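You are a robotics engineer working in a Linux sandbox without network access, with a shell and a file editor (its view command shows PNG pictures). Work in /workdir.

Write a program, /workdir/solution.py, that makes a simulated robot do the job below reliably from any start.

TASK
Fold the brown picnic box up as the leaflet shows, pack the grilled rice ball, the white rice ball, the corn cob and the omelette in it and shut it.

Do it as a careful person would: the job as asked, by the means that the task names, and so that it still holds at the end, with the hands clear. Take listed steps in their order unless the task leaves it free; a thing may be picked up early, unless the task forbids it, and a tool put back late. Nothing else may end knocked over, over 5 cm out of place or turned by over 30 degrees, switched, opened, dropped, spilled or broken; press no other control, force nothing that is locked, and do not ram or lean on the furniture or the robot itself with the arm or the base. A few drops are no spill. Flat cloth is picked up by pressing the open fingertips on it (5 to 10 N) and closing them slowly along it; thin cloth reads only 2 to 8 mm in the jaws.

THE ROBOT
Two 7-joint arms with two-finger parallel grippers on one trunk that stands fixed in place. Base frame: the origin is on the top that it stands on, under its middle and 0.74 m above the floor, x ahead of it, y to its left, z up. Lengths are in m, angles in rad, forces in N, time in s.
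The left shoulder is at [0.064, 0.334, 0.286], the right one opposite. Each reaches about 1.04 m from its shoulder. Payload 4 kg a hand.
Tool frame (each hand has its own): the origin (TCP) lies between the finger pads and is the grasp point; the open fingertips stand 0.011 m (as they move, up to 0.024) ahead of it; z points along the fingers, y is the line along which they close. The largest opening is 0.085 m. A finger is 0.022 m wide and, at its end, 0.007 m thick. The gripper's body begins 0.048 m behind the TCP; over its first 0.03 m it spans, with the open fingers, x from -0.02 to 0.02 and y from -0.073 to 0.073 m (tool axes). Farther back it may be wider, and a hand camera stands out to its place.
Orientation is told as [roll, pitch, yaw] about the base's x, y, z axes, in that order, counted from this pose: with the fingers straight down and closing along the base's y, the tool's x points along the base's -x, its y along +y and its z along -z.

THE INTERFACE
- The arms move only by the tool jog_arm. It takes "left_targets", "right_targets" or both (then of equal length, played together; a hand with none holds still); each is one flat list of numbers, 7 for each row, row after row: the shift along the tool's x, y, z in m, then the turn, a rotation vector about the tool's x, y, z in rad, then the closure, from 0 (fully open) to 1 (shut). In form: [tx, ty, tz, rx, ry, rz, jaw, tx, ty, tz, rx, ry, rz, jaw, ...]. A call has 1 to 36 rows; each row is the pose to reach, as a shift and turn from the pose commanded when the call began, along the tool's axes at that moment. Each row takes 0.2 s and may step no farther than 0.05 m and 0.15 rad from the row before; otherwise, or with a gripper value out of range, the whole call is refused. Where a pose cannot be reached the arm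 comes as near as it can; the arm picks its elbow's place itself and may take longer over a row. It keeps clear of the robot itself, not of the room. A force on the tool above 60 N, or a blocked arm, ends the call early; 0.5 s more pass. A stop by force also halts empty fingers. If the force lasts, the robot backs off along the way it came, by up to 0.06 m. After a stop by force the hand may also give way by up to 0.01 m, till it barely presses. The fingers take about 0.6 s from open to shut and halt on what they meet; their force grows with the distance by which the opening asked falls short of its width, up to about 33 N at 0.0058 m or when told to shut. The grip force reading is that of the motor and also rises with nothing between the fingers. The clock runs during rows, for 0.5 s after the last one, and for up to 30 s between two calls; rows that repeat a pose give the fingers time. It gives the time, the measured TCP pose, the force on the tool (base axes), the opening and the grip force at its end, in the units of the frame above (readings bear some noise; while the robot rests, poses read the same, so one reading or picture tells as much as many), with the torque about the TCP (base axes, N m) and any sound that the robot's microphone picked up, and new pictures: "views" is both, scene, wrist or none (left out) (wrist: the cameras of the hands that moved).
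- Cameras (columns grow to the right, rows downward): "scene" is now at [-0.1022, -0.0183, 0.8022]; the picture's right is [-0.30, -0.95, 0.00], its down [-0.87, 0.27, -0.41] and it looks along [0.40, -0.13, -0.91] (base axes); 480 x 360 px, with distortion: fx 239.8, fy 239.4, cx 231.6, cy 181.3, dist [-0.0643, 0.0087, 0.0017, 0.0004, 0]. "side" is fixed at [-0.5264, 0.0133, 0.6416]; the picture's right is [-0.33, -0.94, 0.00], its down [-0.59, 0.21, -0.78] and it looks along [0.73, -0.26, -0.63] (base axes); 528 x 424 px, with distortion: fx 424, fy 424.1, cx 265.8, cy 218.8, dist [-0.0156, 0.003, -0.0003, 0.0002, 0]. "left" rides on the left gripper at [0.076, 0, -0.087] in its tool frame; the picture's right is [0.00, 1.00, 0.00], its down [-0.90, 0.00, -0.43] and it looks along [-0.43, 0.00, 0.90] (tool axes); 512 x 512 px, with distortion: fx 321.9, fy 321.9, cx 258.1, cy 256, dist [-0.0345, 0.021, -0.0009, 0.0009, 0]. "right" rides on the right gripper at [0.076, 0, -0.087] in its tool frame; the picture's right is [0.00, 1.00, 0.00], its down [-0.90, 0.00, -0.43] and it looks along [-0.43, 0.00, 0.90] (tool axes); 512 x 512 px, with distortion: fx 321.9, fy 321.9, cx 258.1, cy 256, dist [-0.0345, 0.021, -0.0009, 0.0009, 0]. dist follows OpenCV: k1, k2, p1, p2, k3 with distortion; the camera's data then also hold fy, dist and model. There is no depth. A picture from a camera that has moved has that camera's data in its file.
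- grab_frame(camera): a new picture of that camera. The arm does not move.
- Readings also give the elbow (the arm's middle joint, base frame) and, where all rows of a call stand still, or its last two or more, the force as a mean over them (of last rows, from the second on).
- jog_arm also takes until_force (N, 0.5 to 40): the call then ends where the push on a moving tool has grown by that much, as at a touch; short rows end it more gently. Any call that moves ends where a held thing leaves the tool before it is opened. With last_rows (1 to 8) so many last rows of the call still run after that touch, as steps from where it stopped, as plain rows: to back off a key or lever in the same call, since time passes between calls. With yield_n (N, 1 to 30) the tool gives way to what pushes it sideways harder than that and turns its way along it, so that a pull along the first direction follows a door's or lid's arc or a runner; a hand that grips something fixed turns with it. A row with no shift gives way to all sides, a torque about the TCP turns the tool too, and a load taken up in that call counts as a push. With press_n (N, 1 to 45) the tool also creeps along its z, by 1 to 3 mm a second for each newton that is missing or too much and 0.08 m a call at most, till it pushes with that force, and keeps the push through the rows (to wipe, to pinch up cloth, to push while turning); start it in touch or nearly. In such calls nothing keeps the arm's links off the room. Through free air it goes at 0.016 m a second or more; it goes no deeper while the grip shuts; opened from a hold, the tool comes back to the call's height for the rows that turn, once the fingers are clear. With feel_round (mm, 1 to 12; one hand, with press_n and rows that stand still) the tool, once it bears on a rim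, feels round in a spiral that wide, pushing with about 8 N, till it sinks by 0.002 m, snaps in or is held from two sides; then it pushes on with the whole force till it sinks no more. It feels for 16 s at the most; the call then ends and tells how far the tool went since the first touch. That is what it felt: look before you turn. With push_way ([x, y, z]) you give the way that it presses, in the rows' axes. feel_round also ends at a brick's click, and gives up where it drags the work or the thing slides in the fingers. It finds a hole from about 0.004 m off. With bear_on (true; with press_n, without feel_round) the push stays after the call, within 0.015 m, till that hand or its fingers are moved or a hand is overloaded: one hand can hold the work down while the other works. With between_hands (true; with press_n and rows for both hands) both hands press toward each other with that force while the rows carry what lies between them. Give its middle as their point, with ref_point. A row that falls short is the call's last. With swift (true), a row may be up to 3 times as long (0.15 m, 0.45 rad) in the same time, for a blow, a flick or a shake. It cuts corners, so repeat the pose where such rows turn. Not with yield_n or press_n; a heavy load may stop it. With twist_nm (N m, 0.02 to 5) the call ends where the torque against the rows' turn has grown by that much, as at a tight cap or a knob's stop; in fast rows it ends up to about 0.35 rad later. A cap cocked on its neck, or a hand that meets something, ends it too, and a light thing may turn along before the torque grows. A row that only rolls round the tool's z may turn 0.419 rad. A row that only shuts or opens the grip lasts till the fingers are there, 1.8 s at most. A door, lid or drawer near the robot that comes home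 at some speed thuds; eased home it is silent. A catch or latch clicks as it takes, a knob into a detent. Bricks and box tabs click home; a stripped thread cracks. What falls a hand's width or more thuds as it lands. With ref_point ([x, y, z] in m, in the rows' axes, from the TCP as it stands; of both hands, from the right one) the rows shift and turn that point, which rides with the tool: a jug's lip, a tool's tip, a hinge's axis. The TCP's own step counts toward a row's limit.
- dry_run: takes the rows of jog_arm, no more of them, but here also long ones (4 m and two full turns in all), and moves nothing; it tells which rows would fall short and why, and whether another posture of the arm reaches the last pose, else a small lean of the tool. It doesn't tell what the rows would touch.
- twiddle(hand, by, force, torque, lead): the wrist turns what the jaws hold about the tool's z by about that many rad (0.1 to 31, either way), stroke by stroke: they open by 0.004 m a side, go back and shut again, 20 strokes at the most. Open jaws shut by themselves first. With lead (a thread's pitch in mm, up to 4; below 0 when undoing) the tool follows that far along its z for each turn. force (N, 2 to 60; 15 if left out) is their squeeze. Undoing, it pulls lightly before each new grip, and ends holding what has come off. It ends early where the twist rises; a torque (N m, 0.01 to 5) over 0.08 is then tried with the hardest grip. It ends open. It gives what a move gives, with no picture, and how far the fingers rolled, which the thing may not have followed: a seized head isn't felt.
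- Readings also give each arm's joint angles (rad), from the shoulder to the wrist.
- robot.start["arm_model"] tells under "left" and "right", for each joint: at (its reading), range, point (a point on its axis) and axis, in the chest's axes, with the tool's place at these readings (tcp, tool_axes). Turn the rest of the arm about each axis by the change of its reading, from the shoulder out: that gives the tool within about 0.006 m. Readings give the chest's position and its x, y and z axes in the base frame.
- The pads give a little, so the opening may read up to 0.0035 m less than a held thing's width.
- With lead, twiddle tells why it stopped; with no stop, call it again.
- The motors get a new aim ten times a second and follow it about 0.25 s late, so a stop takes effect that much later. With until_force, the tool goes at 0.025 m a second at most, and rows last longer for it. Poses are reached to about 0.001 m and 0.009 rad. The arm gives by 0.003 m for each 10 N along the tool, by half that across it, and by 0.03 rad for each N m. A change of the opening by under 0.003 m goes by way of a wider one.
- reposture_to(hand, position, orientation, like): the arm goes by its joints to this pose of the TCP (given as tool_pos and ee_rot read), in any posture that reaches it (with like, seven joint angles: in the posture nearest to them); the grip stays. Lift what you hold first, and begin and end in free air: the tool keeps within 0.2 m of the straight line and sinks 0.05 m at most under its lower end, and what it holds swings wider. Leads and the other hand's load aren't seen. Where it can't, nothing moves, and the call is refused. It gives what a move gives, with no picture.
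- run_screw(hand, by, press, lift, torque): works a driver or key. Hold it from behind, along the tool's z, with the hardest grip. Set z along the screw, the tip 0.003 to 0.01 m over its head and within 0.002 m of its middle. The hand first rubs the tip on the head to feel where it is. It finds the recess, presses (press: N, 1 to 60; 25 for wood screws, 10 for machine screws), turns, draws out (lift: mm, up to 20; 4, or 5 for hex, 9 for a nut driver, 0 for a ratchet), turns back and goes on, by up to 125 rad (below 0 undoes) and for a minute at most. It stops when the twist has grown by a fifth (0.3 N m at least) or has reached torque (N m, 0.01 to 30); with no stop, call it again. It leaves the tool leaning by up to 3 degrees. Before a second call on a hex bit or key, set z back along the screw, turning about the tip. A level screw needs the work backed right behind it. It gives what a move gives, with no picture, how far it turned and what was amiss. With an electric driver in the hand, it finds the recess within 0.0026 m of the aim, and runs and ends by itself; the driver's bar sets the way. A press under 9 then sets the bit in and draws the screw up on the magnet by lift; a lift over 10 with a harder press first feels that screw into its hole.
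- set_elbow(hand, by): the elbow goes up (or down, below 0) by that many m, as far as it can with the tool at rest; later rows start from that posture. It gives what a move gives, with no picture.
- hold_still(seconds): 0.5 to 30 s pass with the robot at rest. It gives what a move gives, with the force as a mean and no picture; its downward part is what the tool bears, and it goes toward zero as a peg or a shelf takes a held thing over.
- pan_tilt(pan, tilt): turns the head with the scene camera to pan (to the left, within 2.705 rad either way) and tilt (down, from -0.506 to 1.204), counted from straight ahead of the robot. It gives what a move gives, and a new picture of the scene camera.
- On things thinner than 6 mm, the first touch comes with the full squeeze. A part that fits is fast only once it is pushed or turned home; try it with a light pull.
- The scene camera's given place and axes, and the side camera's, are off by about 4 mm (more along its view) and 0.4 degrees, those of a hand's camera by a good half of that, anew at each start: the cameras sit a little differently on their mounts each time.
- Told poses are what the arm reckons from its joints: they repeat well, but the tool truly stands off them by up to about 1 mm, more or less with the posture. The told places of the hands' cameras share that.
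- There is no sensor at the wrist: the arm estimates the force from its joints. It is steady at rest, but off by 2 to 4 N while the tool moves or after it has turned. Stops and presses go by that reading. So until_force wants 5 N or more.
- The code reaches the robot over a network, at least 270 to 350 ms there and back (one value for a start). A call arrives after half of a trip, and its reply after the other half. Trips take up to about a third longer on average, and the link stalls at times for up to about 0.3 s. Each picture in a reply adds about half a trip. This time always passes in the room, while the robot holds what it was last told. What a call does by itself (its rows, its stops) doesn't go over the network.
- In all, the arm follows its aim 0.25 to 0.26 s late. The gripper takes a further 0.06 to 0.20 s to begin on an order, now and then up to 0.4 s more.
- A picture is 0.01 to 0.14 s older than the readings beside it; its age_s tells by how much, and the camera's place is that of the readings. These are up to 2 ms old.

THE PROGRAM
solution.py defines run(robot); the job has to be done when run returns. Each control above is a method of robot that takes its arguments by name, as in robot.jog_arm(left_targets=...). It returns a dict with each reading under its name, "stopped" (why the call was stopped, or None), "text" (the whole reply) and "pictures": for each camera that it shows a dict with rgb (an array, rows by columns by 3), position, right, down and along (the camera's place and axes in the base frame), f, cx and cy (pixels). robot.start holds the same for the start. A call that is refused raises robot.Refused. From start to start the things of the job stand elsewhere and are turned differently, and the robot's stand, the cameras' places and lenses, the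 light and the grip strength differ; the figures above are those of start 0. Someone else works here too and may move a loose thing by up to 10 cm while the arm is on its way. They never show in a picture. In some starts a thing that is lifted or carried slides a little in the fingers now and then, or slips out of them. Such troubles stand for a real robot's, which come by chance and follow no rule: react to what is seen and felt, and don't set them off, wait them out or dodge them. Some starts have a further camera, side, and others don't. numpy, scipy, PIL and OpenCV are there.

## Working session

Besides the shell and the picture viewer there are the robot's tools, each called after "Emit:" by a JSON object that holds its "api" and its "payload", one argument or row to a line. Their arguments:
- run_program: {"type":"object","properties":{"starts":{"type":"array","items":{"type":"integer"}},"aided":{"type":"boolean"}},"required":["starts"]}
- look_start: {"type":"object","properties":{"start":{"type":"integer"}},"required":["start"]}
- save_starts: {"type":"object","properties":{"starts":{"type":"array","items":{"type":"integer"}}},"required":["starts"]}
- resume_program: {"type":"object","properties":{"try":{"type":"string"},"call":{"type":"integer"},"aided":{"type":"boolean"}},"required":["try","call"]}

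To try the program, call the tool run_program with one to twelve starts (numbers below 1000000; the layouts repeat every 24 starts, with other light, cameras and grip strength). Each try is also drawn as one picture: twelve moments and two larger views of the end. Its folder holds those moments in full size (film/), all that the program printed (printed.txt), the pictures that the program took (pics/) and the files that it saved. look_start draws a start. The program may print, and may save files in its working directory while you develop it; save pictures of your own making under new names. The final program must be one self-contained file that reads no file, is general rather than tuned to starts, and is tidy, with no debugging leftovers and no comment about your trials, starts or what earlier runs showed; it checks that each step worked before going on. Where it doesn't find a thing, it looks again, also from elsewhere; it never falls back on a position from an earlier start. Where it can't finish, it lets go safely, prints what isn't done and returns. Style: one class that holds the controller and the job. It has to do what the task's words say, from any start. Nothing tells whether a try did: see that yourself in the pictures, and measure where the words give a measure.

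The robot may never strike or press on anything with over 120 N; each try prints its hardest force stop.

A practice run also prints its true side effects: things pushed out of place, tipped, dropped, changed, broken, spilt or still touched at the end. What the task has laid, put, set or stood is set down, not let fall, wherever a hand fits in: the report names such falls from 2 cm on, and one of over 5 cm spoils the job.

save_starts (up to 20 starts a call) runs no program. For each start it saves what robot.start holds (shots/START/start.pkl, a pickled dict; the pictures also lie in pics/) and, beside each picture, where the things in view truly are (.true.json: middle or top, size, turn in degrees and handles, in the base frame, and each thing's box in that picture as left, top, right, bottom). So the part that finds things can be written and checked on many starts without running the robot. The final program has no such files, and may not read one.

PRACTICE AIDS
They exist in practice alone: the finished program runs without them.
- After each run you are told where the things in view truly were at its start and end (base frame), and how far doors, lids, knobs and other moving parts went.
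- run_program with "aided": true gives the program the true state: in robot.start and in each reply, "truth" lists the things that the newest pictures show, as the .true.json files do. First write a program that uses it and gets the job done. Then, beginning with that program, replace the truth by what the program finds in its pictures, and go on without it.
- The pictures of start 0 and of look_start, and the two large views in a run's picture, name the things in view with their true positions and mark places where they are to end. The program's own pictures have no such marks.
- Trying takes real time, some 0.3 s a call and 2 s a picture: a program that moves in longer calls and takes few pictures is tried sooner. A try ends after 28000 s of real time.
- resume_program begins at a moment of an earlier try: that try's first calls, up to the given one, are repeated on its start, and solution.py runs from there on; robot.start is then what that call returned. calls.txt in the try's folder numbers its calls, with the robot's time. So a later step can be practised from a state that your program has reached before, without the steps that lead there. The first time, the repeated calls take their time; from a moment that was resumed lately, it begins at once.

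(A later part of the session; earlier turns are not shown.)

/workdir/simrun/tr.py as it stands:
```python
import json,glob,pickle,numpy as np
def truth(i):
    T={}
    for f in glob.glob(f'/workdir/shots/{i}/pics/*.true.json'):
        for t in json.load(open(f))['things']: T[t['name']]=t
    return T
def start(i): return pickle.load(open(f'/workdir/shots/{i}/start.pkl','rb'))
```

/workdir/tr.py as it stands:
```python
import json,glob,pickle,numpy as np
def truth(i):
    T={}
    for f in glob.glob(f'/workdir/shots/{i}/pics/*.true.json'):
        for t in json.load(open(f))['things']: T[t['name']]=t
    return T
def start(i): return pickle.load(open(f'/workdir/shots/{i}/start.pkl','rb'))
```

```bash
cd /workdir && ls && cat /tmp/simall.txt | tail -30; ps aux | grep -E "sim.py|python" | head
```

```text
an.py
armmodel.txt
cam.py
core.py
e1.py
e2.py
e3.py
e4.py
e5.py
e6.py
e7.py
e8.py
e9.py
e9_shut.py
ea.py
er.py
lay.py
lay.txt
lib.py
lk.py
mk
mont.py
pics
plot.py
pt.py
pv.py
room.py
runs
sh.py
shots
sim.py
simrun
solution.py
src
src_055
src_old
start0
t1.py
t2.py
t3.py
t4.py
t5.py
t6.py
t7.py
tr.py
v
xlib.py
agent     6368  0.0  0.0   4324  2632 ?        S    04:25   0:00 grep -E sim.py|python
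```

```bash
cd /workdir && wc -l src/*.py && cat src/a_head.py src/b_sight.py
```

```text
  298 src/a_head.py
  139 src/b_sight.py
  300 src/b_strokes.py
  398 src/c_ctrl.py
   48 src/d_look.py
  132 src/dev.py
  339 src/e_job.py
 1654 total
"""Fold a flat card blank into a picnic box, pack four foods in it and shut it.

One hand holds the box down while the other works a crease. Card springs back, so each crease is
folded well past square. Every stroke is planned against a model of the robot and its surroundings,
the box is shifted when a stroke is out of reach, and each result is measured in the cameras.

Box frame: origin on the table under the middle of the floor, x to the right side, y to the lid.
"""
import contextlib
import itertools
from collections import namedtuple

import cv2
import numpy as np
from scipy import linalg, ndimage, optimize, sparse
from scipy.spatial.transform import Rotation

HANDS = ("left", "right")
CAMERAS = ("scene",) + HANDS
OTHER = {"left": "right", "right": "left"}
EX, EY, EZ = np.eye(3)
FINGERS_DOWN = np.diag([-1.0, 1.0, -1.0])
MAX_OPENING = 0.085

# Spheres (x, y, z, radius; tool frame) that cover a hand. The first four are the finger pads.
FINGER_SHUT = np.array([[0, .003, .013, .012], [0, .006, -.008, .015], [0, .018, -.034, .022], [0, .038, -.063, .027]])
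FINGER_OPEN = np.array([[0, .046, .000, .012], [0, .049, -.021, .015], [0, .055, -.047, .022], [0, .050, -.080, .027]])
HAND_BODY = np.array([[0, 0, -.075, .033], [0, 0, -.12, .042], [0, 0, -.16, .042], [0, 0, -.205, .042],
                      [0, 0, -.255, .05], [.079, 0, -.1, .028], [-.04, 0, -.102, .028],
                      [.066, .025, -.155, .027], [.066, -.025, -.155, .027]])
PADS = 4
# Spheres (fraction of the link, radius) along the upper arm and the forearm.
UPPER_ARM = np.array([[.2, .062], [.36, .052], [.52, .052], [.68, .052], [.84, .06], [1, .068]])
FOREARM = np.array([[.2, .06], [.4, .05], [.6, .045], [.8, .05], [1, .056]])
JOINT_LEVER = np.array([.6, .7, .45, .5, .3, .33, .12])

# Panels of the blank: parent, a point of the crease, the way out from it, and the flat outline (mm).
CARD, WALL, LID = 0.0032, 0.0509, 0.163
Panel = namedtuple("Panel", "parent hinge out outline")


def _panels():
    def whole(half):
        return half + [(-x, y) for x, y in half[::-1]]

    table = {
        "floor": (None, (0, 0), (1, 0), whole([(86.6, -86.6), (86.6, 86.6)])),
        "front": ("floor", (0, -86.6), (0, -1), whole([(87, -137.7), (87, -86.6)])),
        "ridge": ("front", (0, -137.7), (0, -1), whole([(84, -144.5), (84, -137.7)])),
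        "inner": ("ridge", (0, -144.5), (0, -1), whole([(82, -191.5), (84, -144.5)])),
        "back": ("floor", (0, 86.6), (0, 1), whole([(87, 86.6), (87, 137.5)])),
        "lid": ("back", (0, 137.5), (0, 1), whole([(82, 137.5), (82, 300.5)])),
        "flap": ("lid", (0, 300.5), (0, 1), whole([(78, 300.5), (67, 343)])),
    }
    for name, s in (("right", 1), ("left", -1)):
        for part, parent, hinge, out, outline in (
                ("side", "floor", (86.6, 0), (1, 0), [(86.6, -83.3), (138, -83.3), (138, 83.3), (86.6, 83.3)]),
                ("tab", "inner", (49, -191.5), (0, -1), [(34, -195), (64, -195), (66, -191.5), (32, -191.5)]),
                ("front ear", name + " side", (113, -83.3), (0, -1),
                 [(90, -143), (126, -143), (136.5, -120), (136.5, -83.3), (90, -83.3)]),
                ("back ear", name + " side", (113, 83.3), (0, 1),
                 [(90, 83.3), (136.5, 83.3), (136.5, 120), (126, 141.5), (90, 141.5)]),
                ("wing", "lid", (82, 233), (1, 0),
                 [(82, 142), (96, 146), (112, 164), (125, 190), (125, 277), (82, 294)])):
            table[f"{name} {part}"] = (parent, (s * hinge[0], hinge[1]), (s * out[0], out[1]),
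                                       [(s * x, y) for x, y in outline][::s])
    return {name: Panel(parent, np.array([hinge[0] / 1000, hinge[1] / 1000, CARD / 2]), np.array([*out, 0.0]),
                        np.array([[x / 1000, y / 1000, CARD / 2] for x, y in outline]))
            for name, (parent, hinge, out, outline) in table.items()}


PANELS = _panels()
TABLE_HALF = np.array([0.35, 0.6])
CHART = np.linspace(-0.8, 0.8, 321, dtype=np.float32)
FLOOR_FEET = np.array([[x, y, -1] for x in (-.07, .07) for y in (-.08, .11)])
LID_FEET = np.array([[x, .28, -1] for x in (-.07, .07)])
LATTICE = np.array([0.014, 0.014, 4])
LEAFLET_SLOPE = 60.5
MARGIN = 0.006
ARM_MARGIN = 0.02
BOX_MARGIN = 0.015
HOVER = 0.085
TIP_HALF = np.array([0.011, 0.004])
LEANS = (0, -14, 14, -27, 27, -40, 40)
EAR_PINCH = 0.004
HOLD_FORCE, CREASE_FORCE, TAB_FORCE, DRAG_FORCE = 36, 28, 26, 10
WRIST_TORQUE, WRIST_LEVER = 7.0, 0.33
DWELL = 6
FOOD_SQUEEZE = 0.004
ARM_GIVE = np.array([0.0007, 0.0007, 0.00033])
CARRY_HEIGHT = 0.082
EASY_COST = 1.5
MAX_SETBACKS = 4

# How far the told places of the cameras may be off (m, degrees): for good, and from one posture to the next.
CAMERA_DOUBT = np.outer([1, .6, .6], [.004, .004, .006, .4, .4, .4])
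POSE_DOUBT = np.array([.0005, .0005, .0005, .06, .06, .06])
OFFSETS = np.linspace(-.014, .014, 71)
POST = np.array([[0, 0, .03, .055], [.05, 0, .08, .035], [-.06, 0, .08, .045]]
                + [[-.231 * (z - .06), 0, z, .019] for z in np.arange(.1, .7, .015)])

SIDES = ("right side", "left side")
EARS = ("right front ear", "left front ear", "right back ear", "left back ear")
FRONT = ("front", "ridge", "inner", "right tab", "left tab")
FOODS = ("grilled rice ball", "white rice ball", "corn cob", "omelette")
# The stages come in this order; the steps within a stage may come in any.
STAGES = (SIDES, EARS, ("inner",), ("front",), ("right wing", "left wing", "flap"), ("back",), FOODS, ("lid",))
SLOTS = np.array([[x, y, CARD] for y in (.037, -.033) for x in (-.038, .038)])

# A stroke is a chain of tool poses with the opening at each and the rows that each leg takes at least.
Stroke = namedtuple("Stroke", "poses openings rows penalty")
# A move is a stroke given to a hand, with the joint angles and covering spheres at each pose.
Move = namedtuple("Move", "hand stroke joints spheres cost")
# A recipe has the strokes that fold a panel and those that hold the box meanwhile, the points that the card sweeps,
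# the crease angles that result, the direction in which the hands should be in line and the pose where the holder joins.
Recipe = namedtuple("Recipe", "works holds swept result along joined")
Plan = namedtuple("Plan", "cost work hold")
# A food's frame lies under its middle; the outline is given in that frame.
Food = namedtuple("Food", "frame outline height")
# A view is an undistorted picture. Its shades are the lightness, the warmth and the greenness of each pixel;
# clear tells where the robot is not in the way.
View = namedtuple("View", "name frame lens shades clear")
# Edges of the card in a view: the rim points, their pixels, metres across the edge per pixel of shift, the size of
# a pixel there, and the likeness to an edge at each of the offsets.
Edges = namedtuple("Edges", "which places gauge grain likeness")
Fit = namedtuple("Fit", "box angles errors trust doubt match views")


class Trouble(Exception):
    """A step could not be carried out."""


class NoWay(Trouble):
    """An arm has no clear way to where it should go; nothing has moved."""


def turn(axis, degrees):
    return Rotation.from_rotvec(np.asarray(axis, float) * np.radians(degrees)).as_matrix()


def pose(position=(0, 0, 0), axes=np.eye(3)):
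    matrix = np.eye(4)
    matrix[:3, :3], matrix[:3, 3] = axes, position
    return matrix


def flat_pose(x, y, yaw):
    return pose((x, y, 0), turn(EZ, yaw))


def yaw_of(frame):
    return np.degrees(np.arctan2(frame[1, 0], frame[0, 0]))


def place_of(frame):
    return np.array([*frame[:2, 3], yaw_of(frame)])


def place_near(frame, place):
    """The place of a frame, with its yaw counted within half a turn of that of another place."""
    return np.array([*frame[:2, 3], place[2] + wrapped(yaw_of(frame) - place[2])])


def shift_and_turn(first, last):
    """The shift and the rotation vector that lead from one pose to another, in the axes of the first."""
    leg = np.linalg.inv(first) @ last
    return np.concatenate([leg[:3, 3], Rotation.from_matrix(leg[:3, :3]).as_rotvec()])


def camera_frame(picture):
    return pose(picture["position"], np.array([picture[axis] for axis in ("right", "down", "along")]).T)


def placed(frame, points):
    return np.asarray(points) @ frame[:3, :3].T + frame[:3, 3]


def unit(vectors):
    return vectors / np.maximum(np.linalg.norm(vectors, axis=-1, keepdims=True), 1e-9)


def wrapped(degrees):
    return (degrees + 180) % 360 - 180


def panel_frames(angles):
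    """The transform that takes each panel from the flat blank to its place at these crease angles."""
    frames = {"floor": np.eye(4)}
    for name, panel in PANELS.items():
        if panel.parent:
            axes = turn(np.cross(panel.out, EZ), angles.get(name, 0))
            frames[name] = frames[panel.parent] @ pose(panel.hinge - axes @ panel.hinge, axes)
    return frames


def block(frame, low, high):
    """An obstacle that fills the span between two corners of a frame."""
    low, high = np.asarray(low, float), np.asarray(high, float)
    return frame @ pose((low + high) / 2), (high - low) / 2


def panel_blocks(box, angles, names=PANELS):
    frames = panel_frames(angles)
    return [block(box @ frames[name], PANELS[name].outline.min(0) - EZ * CARD / 2,
                  PANELS[name].outline.max(0) + EZ * CARD / 2) for name in names]


def post_blocks():
    """The post that carries the scene camera, with its foot and its head."""
    base = np.eye(4)
    return [block(base, (-.042, -.042, 0), (.042, .042, .07)), block(base, (-.1, -.03, .03), (.075, .03, .1)),
            block(base, (-.25, -.09, .7), (-.07, .09, .9)),
            block(pose((0, 0, .06), turn(EY, -13)), (-.016, -.016, 0), (.016, .016, .72))]


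def food_block(food, frame=np.eye(4)):
    middle, size, yaw = cv2.minAreaRect(food.outline.astype(np.float32))
    return frame @ food.frame @ pose((*middle, food.height / 2), turn(EZ, yaw)), np.array([*size, food.height]) / 2


def along_outline(outline, spacing):
    """Evenly spread points of an outline."""
    return np.concatenate([np.linspace(a, b, int(np.linalg.norm(b - a) / spacing) + 1, endpoint=False)
                           for a, b in zip(outline, np.roll(outline, -1, 0))])


def card_points(states):
    """Points on the edges of all panels in these states of the box."""
    return np.unique(np.concatenate([placed(frame, along_outline(PANELS[name].outline, .03)) for angles in states
                                     for name, frame in panel_frames(angles).items()]).round(3), axis=0)


def block_gap(spheres, blocks):
    """The least gap between each set of spheres (..., n, 4) and the blocks."""
    flat = spheres.reshape(-1, 4).astype(np.float32).T
    least = np.full(flat.shape[1], 9, np.float32)
    for frame, half in blocks:
        axes = frame[:3, :3].T
        local = axes.astype(np.float32) @ flat[:3] - (axes @ frame[:3, 3]).astype(np.float32)[:, None]
        beyond = np.maximum(np.abs(local) - half.astype(np.float32)[:, None], 0)
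        least = np.minimum(least, (beyond * beyond).sum(0))
    return (np.sqrt(least) - flat[3]).reshape(spheres.shape[:-1]).min(-1)


def sphere_gap(spheres, others):
    """The least gap between each set of spheres (..., n, 4) and all the other spheres."""
    a, b = spheres.reshape(-1, 4).astype(np.float32), others.reshape(-1, 4).astype(np.float32)
    squared = (a[:, :3] ** 2).sum(1)[:, None] + (b[:, :3] ** 2).sum(1) - 2 * a[:, :3] @ b[:, :3].T
    gaps = (np.sqrt(np.maximum(squared, 0)) - b[:, 3]).min(1) - a[:, 3]
    return gaps.reshape(spheres.shape[:-1]).min(-1)


def cheapest_ways(tolls, start):
    """The cost of reaching each cell of a lattice from the start, and the cell before it; the last axis is a ring."""
    index = np.arange(tolls.size).reshape(tolls.shape)
    links = []
    for step in list(itertools.product((-1, 0, 1), repeat=3))[:13]:
        costs = (tolls + np.roll(tolls, step, (0, 1, 2))) * np.linalg.norm(step) / 2
        links.append([values[np.isfinite(costs)] for values in (costs, index, np.roll(index, step, (0, 1, 2)))])
    costs, firsts, lasts = map(np.concatenate, zip(*links))
    return sparse.csgraph.dijkstra(sparse.csr_matrix((costs, (firsts, lasts)), (tolls.size, tolls.size)), False,
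                                   index[start], return_predecessors=True)


def crowding(gap):
    """What it costs to pass an obstacle at this gap."""
    return 30 * np.maximum(0.03 - gap, 0)


def worth(plans):
    """How good a place of the box is, given the plans that it allows."""
    return sum(max(4 - plan.cost, 1) for plan in plans.values())


def tip_reach(opening):
    """How far the fingertips stand ahead of the TCP."""
    return np.sqrt(0.0575 ** 2 - (opening / 2 - 0.0057) ** 2) - 0.0332


def hand_spheres(tools, openings):
    share = np.broadcast_to(openings, tools.shape[:-2])[..., None, None] / MAX_OPENING
    finger = FINGER_SHUT + share * (FINGER_OPEN - FINGER_SHUT)
    fingers = np.repeat(finger, 2, axis=-2)
    fingers[..., 1::2, 1] *= -1
    local = np.concatenate([fingers, np.broadcast_to(HAND_BODY, tools.shape[:-2] + HAND_BODY.shape)], -2)
    local[..., :3] = local[..., :3] @ np.swapaxes(tools[..., :3, :3], -1, -2) + tools[..., None, :3, 3]
    return local


def link_spheres(points):
    """Spheres along the upper arm and the forearm, from the joint points (n, 7, 3)."""
    parts = []
    for first, last, cover in ((1, 3, UPPER_ARM), (3, 5, FOREARM)):
        middles = points[:, None, first] + cover[:, :1] * (points[:, None, last] - points[:, None, first])
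        parts.append(np.concatenate([middles, np.broadcast_to(cover[:, 1:], middles.shape[:2] + (1,))], -1))
    return np.concatenate(parts, 1)



def prism(frame, outline, thickness):
    """The planes (normal, offset) that bound a convex slab; its two faces come first."""
    sides = unit(np.cross(np.roll(outline, -1, 0) - outline, EZ))
    normals = np.concatenate([[EZ, -EZ], sides]) @ frame[:3, :3].T
    points = placed(frame, np.concatenate([outline[0] + np.outer([.5, -.5], EZ * thickness), outline]))
    return np.column_stack([normals, (normals * points).sum(1)])


def first_hits(eye, rays, solids):
    """For each ray: how far it runs, the normal that it meets, and whether that is on a cut edge."""
    planes = np.array([np.resize(solid, (max(map(len, solids)), 4)) for solid in solids], np.float32)
    slopes = (rays.astype(np.float32) @ planes.reshape(-1, 4)[:, :3].T).reshape(len(rays), *planes.shape[:2]) + 1e-9
    runs = (planes[..., 3] - planes[..., :3] @ eye.astype(np.float32)) / slopes
    entries = np.where(slopes < 0, runs, -9)
    run = entries.max(2)
    run[(run > np.where(slopes > 0, runs, 9).min(2)) | (run < 0)] = 9
    solid = run.argmin(1)
    plane = entries[np.arange(len(rays)), solid].argmax(1)
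    return run.min(1), planes[solid, plane, :3], (plane > 1) & (run.min(1) < 9)


def make_view(name, picture, spheres):
    """A view from a picture; the spheres cover the parts of the robot."""
    lens = np.array([[picture["f"], 0, picture["cx"]], [0, picture.get("fy", picture["f"]), picture["cy"]], [0, 0, 1]])
    rgb = cv2.undistort(np.float32(picture["rgb"]), lens, np.array(picture.get("dist", np.zeros(5)), float))
    red, green, blue = np.log(cv2.GaussianBlur(rgb, (0, 0), 0.8) + 8).transpose(2, 0, 1)
    frame = camera_frame(picture)
    rows, columns = np.indices(red.shape)[:, 2::4, 2::4]
    rays = unit(np.stack([columns, rows, np.ones_like(rows)], -1) @ np.linalg.inv(lens).T)
    local = placed(np.linalg.inv(frame), spheres[:, :3])
    tangents = (local ** 2).sum(1) - (spheres[:, 3] * 1.1) ** 2
    hidden = (rays @ local[tangents > 0].T > np.sqrt(tangents[tangents > 0])).any(-1)
    clear = cv2.resize(np.float32(~hidden), red.shape[::-1], interpolation=cv2.INTER_NEAREST)
    return View(name, frame, lens, np.dstack([(red + green + blue) / 3, red - blue, green - (red + blue) / 2]), clear)


def pixels(view, points):
    local = (points - view.frame[:3, 3]) @ (view.frame[:3, :3] @ view.lens.T)
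    return local[..., :2] / np.maximum(local[..., 2:], 1e-6)


def sampled(image, places):
    """The image's values at these pixel places; zero outside it."""
    flat = np.float32(np.clip(places, -9, 9999)).reshape(-1, 2)
    grid = np.resize(flat, (len(flat) // 1000 + 1, 1000, 2))
    values = cv2.remap(image, grid, None, cv2.INTER_LINEAR).reshape((-1,) + image.shape[2:])
    return values[:len(flat)].reshape(places.shape[:-1] + image.shape[2:])


def nudged(view, error):
    """The view with its camera shifted and turned (degrees) in its own axes."""
    return view._replace(frame=view.frame @ pose(error[:3], turn(error[3:], 1)))


def _rims():
    """Points along both rims of all edges of the flat blank: their panels, places and directions."""
    rims = [(number, a + (b - a) * (k + .5) / count + EZ * side * CARD / 2, unit(b - a))
            for number, panel in enumerate(PANELS.values()) for a, b in zip(panel.outline, np.roll(panel.outline, -1, 0))
            for count in [round(np.linalg.norm(b - a) / 0.012)] for k in range(count) for side in (1, -1)]
    return [np.array(values) for values in zip(*rims)]


RIM_PANEL, RIM_POINT, RIM_WAY = _rims()


def rim_points(box, angles, flat=RIM_POINT):
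    frames = (box @ np.array(list(panel_frames(angles).values())))[RIM_PANEL]
    return np.einsum("nij,nj->ni", frames[:, :3, :3], flat) + frames[:, :3, 3]


def card_edges(view, box, angles):
    """The rim points that should show as edges, each with how much like that edge the picture is across it."""
    eye, points = view.frame[:3, 3], rim_points(box, angles)
    across = unit(np.cross(rim_points(box, angles, RIM_POINT + RIM_WAY) - points, points - eye))
    which = np.flatnonzero(sampled(view.clear, pixels(view, points)) > .99)
    points, across = points[which], across[which]
    solids = [prism(box @ frame, PANELS[name].outline, CARD) for name, frame in panel_frames(angles).items()]
    (run_a, normal_a, cut_a), (run_b, normal_b, cut_b) = (
        first_hits(eye, unit(points + side * across - eye), solids) for side in (-.0005, .0005))
    distance = np.linalg.norm(points - eye, axis=1)
    shows = (np.abs(np.minimum(run_a, run_b) - distance) < .003) & ((np.abs(run_a - run_b) > .008) | (cut_a != cut_b))
    places = pixels(view, points[shows, None] + across[shows, None] * OFFSETS[:, None])
    shades = sampled(np.dstack([view.shades[..., :2], view.clear]), places)
    step = np.linalg.norm(places[:, 1] - places[:, 0], axis=1)[:, None]
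    lighter, warmer = (np.gradient(shades[..., k], axis=1) / step for k in (0, 1))
    to_light, to_warm = (cut_a * 1.0 - cut_b)[shows, None], ((run_b < 9) * 1.0 - (run_a < 9))[shows, None]
    slope = (np.maximum(to_warm * warmer, 0) + np.where(to_light, np.maximum(to_light * lighter, 0), np.abs(lighter))
             * np.where(to_warm, 0.3, 0.8)) * (ndimage.minimum_filter1d(shades[..., 2], 3) > .999)
    likeness = slope ** 2 / (ndimage.maximum_filter1d(slope, 13) ** 2 + 0.035 ** 2)
    return Edges(which[shows], places[:, len(OFFSETS) // 2], (places[:, 1] - places[:, 0]) / step ** 2 * (OFFSETS[1] - OFFSETS[0]),
                 distance[shows] / view.lens[0, 0], likeness)


def matched(edges):
    """How well each edge is found where it should be, from 0 to 1."""
    return (edges.likeness * np.exp(-(OFFSETS / (0.0015 + edges.grain[:, None] / 2)) ** 2)).max(1, initial=0)


def fit_box(views, box, angles, errors, trust):
    """Fit the place of the box, its crease angles and the errors of the cameras to the edges in the views.

    Trust is the information matrix of the camera errors that are given; the fit holds the new one.
    """
    names = list(angles)
    first = 3 + len(names)
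    prior = np.concatenate([place_of(box), list(angles.values()), errors.ravel(), np.zeros(6 * len(views))])
    belief = linalg.block_diag(np.diag(np.array([.02, .02, 8] + [4] * len(names)) ** -2.0), trust,
                               np.diag(np.tile(POSE_DOUBT, len(views)) ** -2.0))

    def scene(state):
        own = state[first + errors.size:].reshape(-1, 6)
        shared = dict(zip(CAMERAS, state[first:].reshape(-1, 6)))
        return ([nudged(view, shared[view.name] + error) for view, error in zip(views, own)],
                flat_pose(*state[:3]), dict(zip(names, state[3:first])))

    def offsets(state):
        seen, *shape = scene(state)
        points = rim_points(*shape)
        return np.concatenate([((pixels(view, points[e.which]) - e.places) * e.gauge).sum(1) for view, e in zip(seen, edges)])

    state, steps = prior, np.diag(np.diag(belief) ** -.5 / 100)
    for reaches in ((.006, .005, .004, .003), (.003, .002, .002, .0015), (.0015, .001, .001, .001), ()):
        seen, *shape = scene(state)
        edges = [card_edges(view, *shape) for view in seen]
        if not reaches:
            break
        likeness, grain = np.concatenate([e.likeness for e in edges]) ** 2, np.concatenate([e.grain for e in edges])
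        origin, slopes = state, np.array([offsets(state + step) / step.sum() for step in steps]).T
        for reach in np.repeat(reaches, 2):
            widths = np.hypot(reach, grain)[:, None]
            odds = likeness * np.exp(-((OFFSETS - (slopes @ (state - origin))[:, None]) / widths) ** 2 / 2) + 1e-9
            weighted = slopes.T * odds.max(1) / (0.003 + 3 * grain) ** 2
            information = belief + weighted @ slopes
            state = origin + np.linalg.solve(information, weighted @ (odds @ OFFSETS / odds.sum(1)) + belief @ (prior - origin))
    spread, shared = np.linalg.inv(information), slice(first, first + errors.size)
    return Fit(*shape, state[shared].reshape(errors.shape), np.linalg.inv(spread[shared, shared]),
               np.sqrt(np.diag(spread)[:3]), np.concatenate([[0], *map(matched, edges)]).mean(), seen)
```

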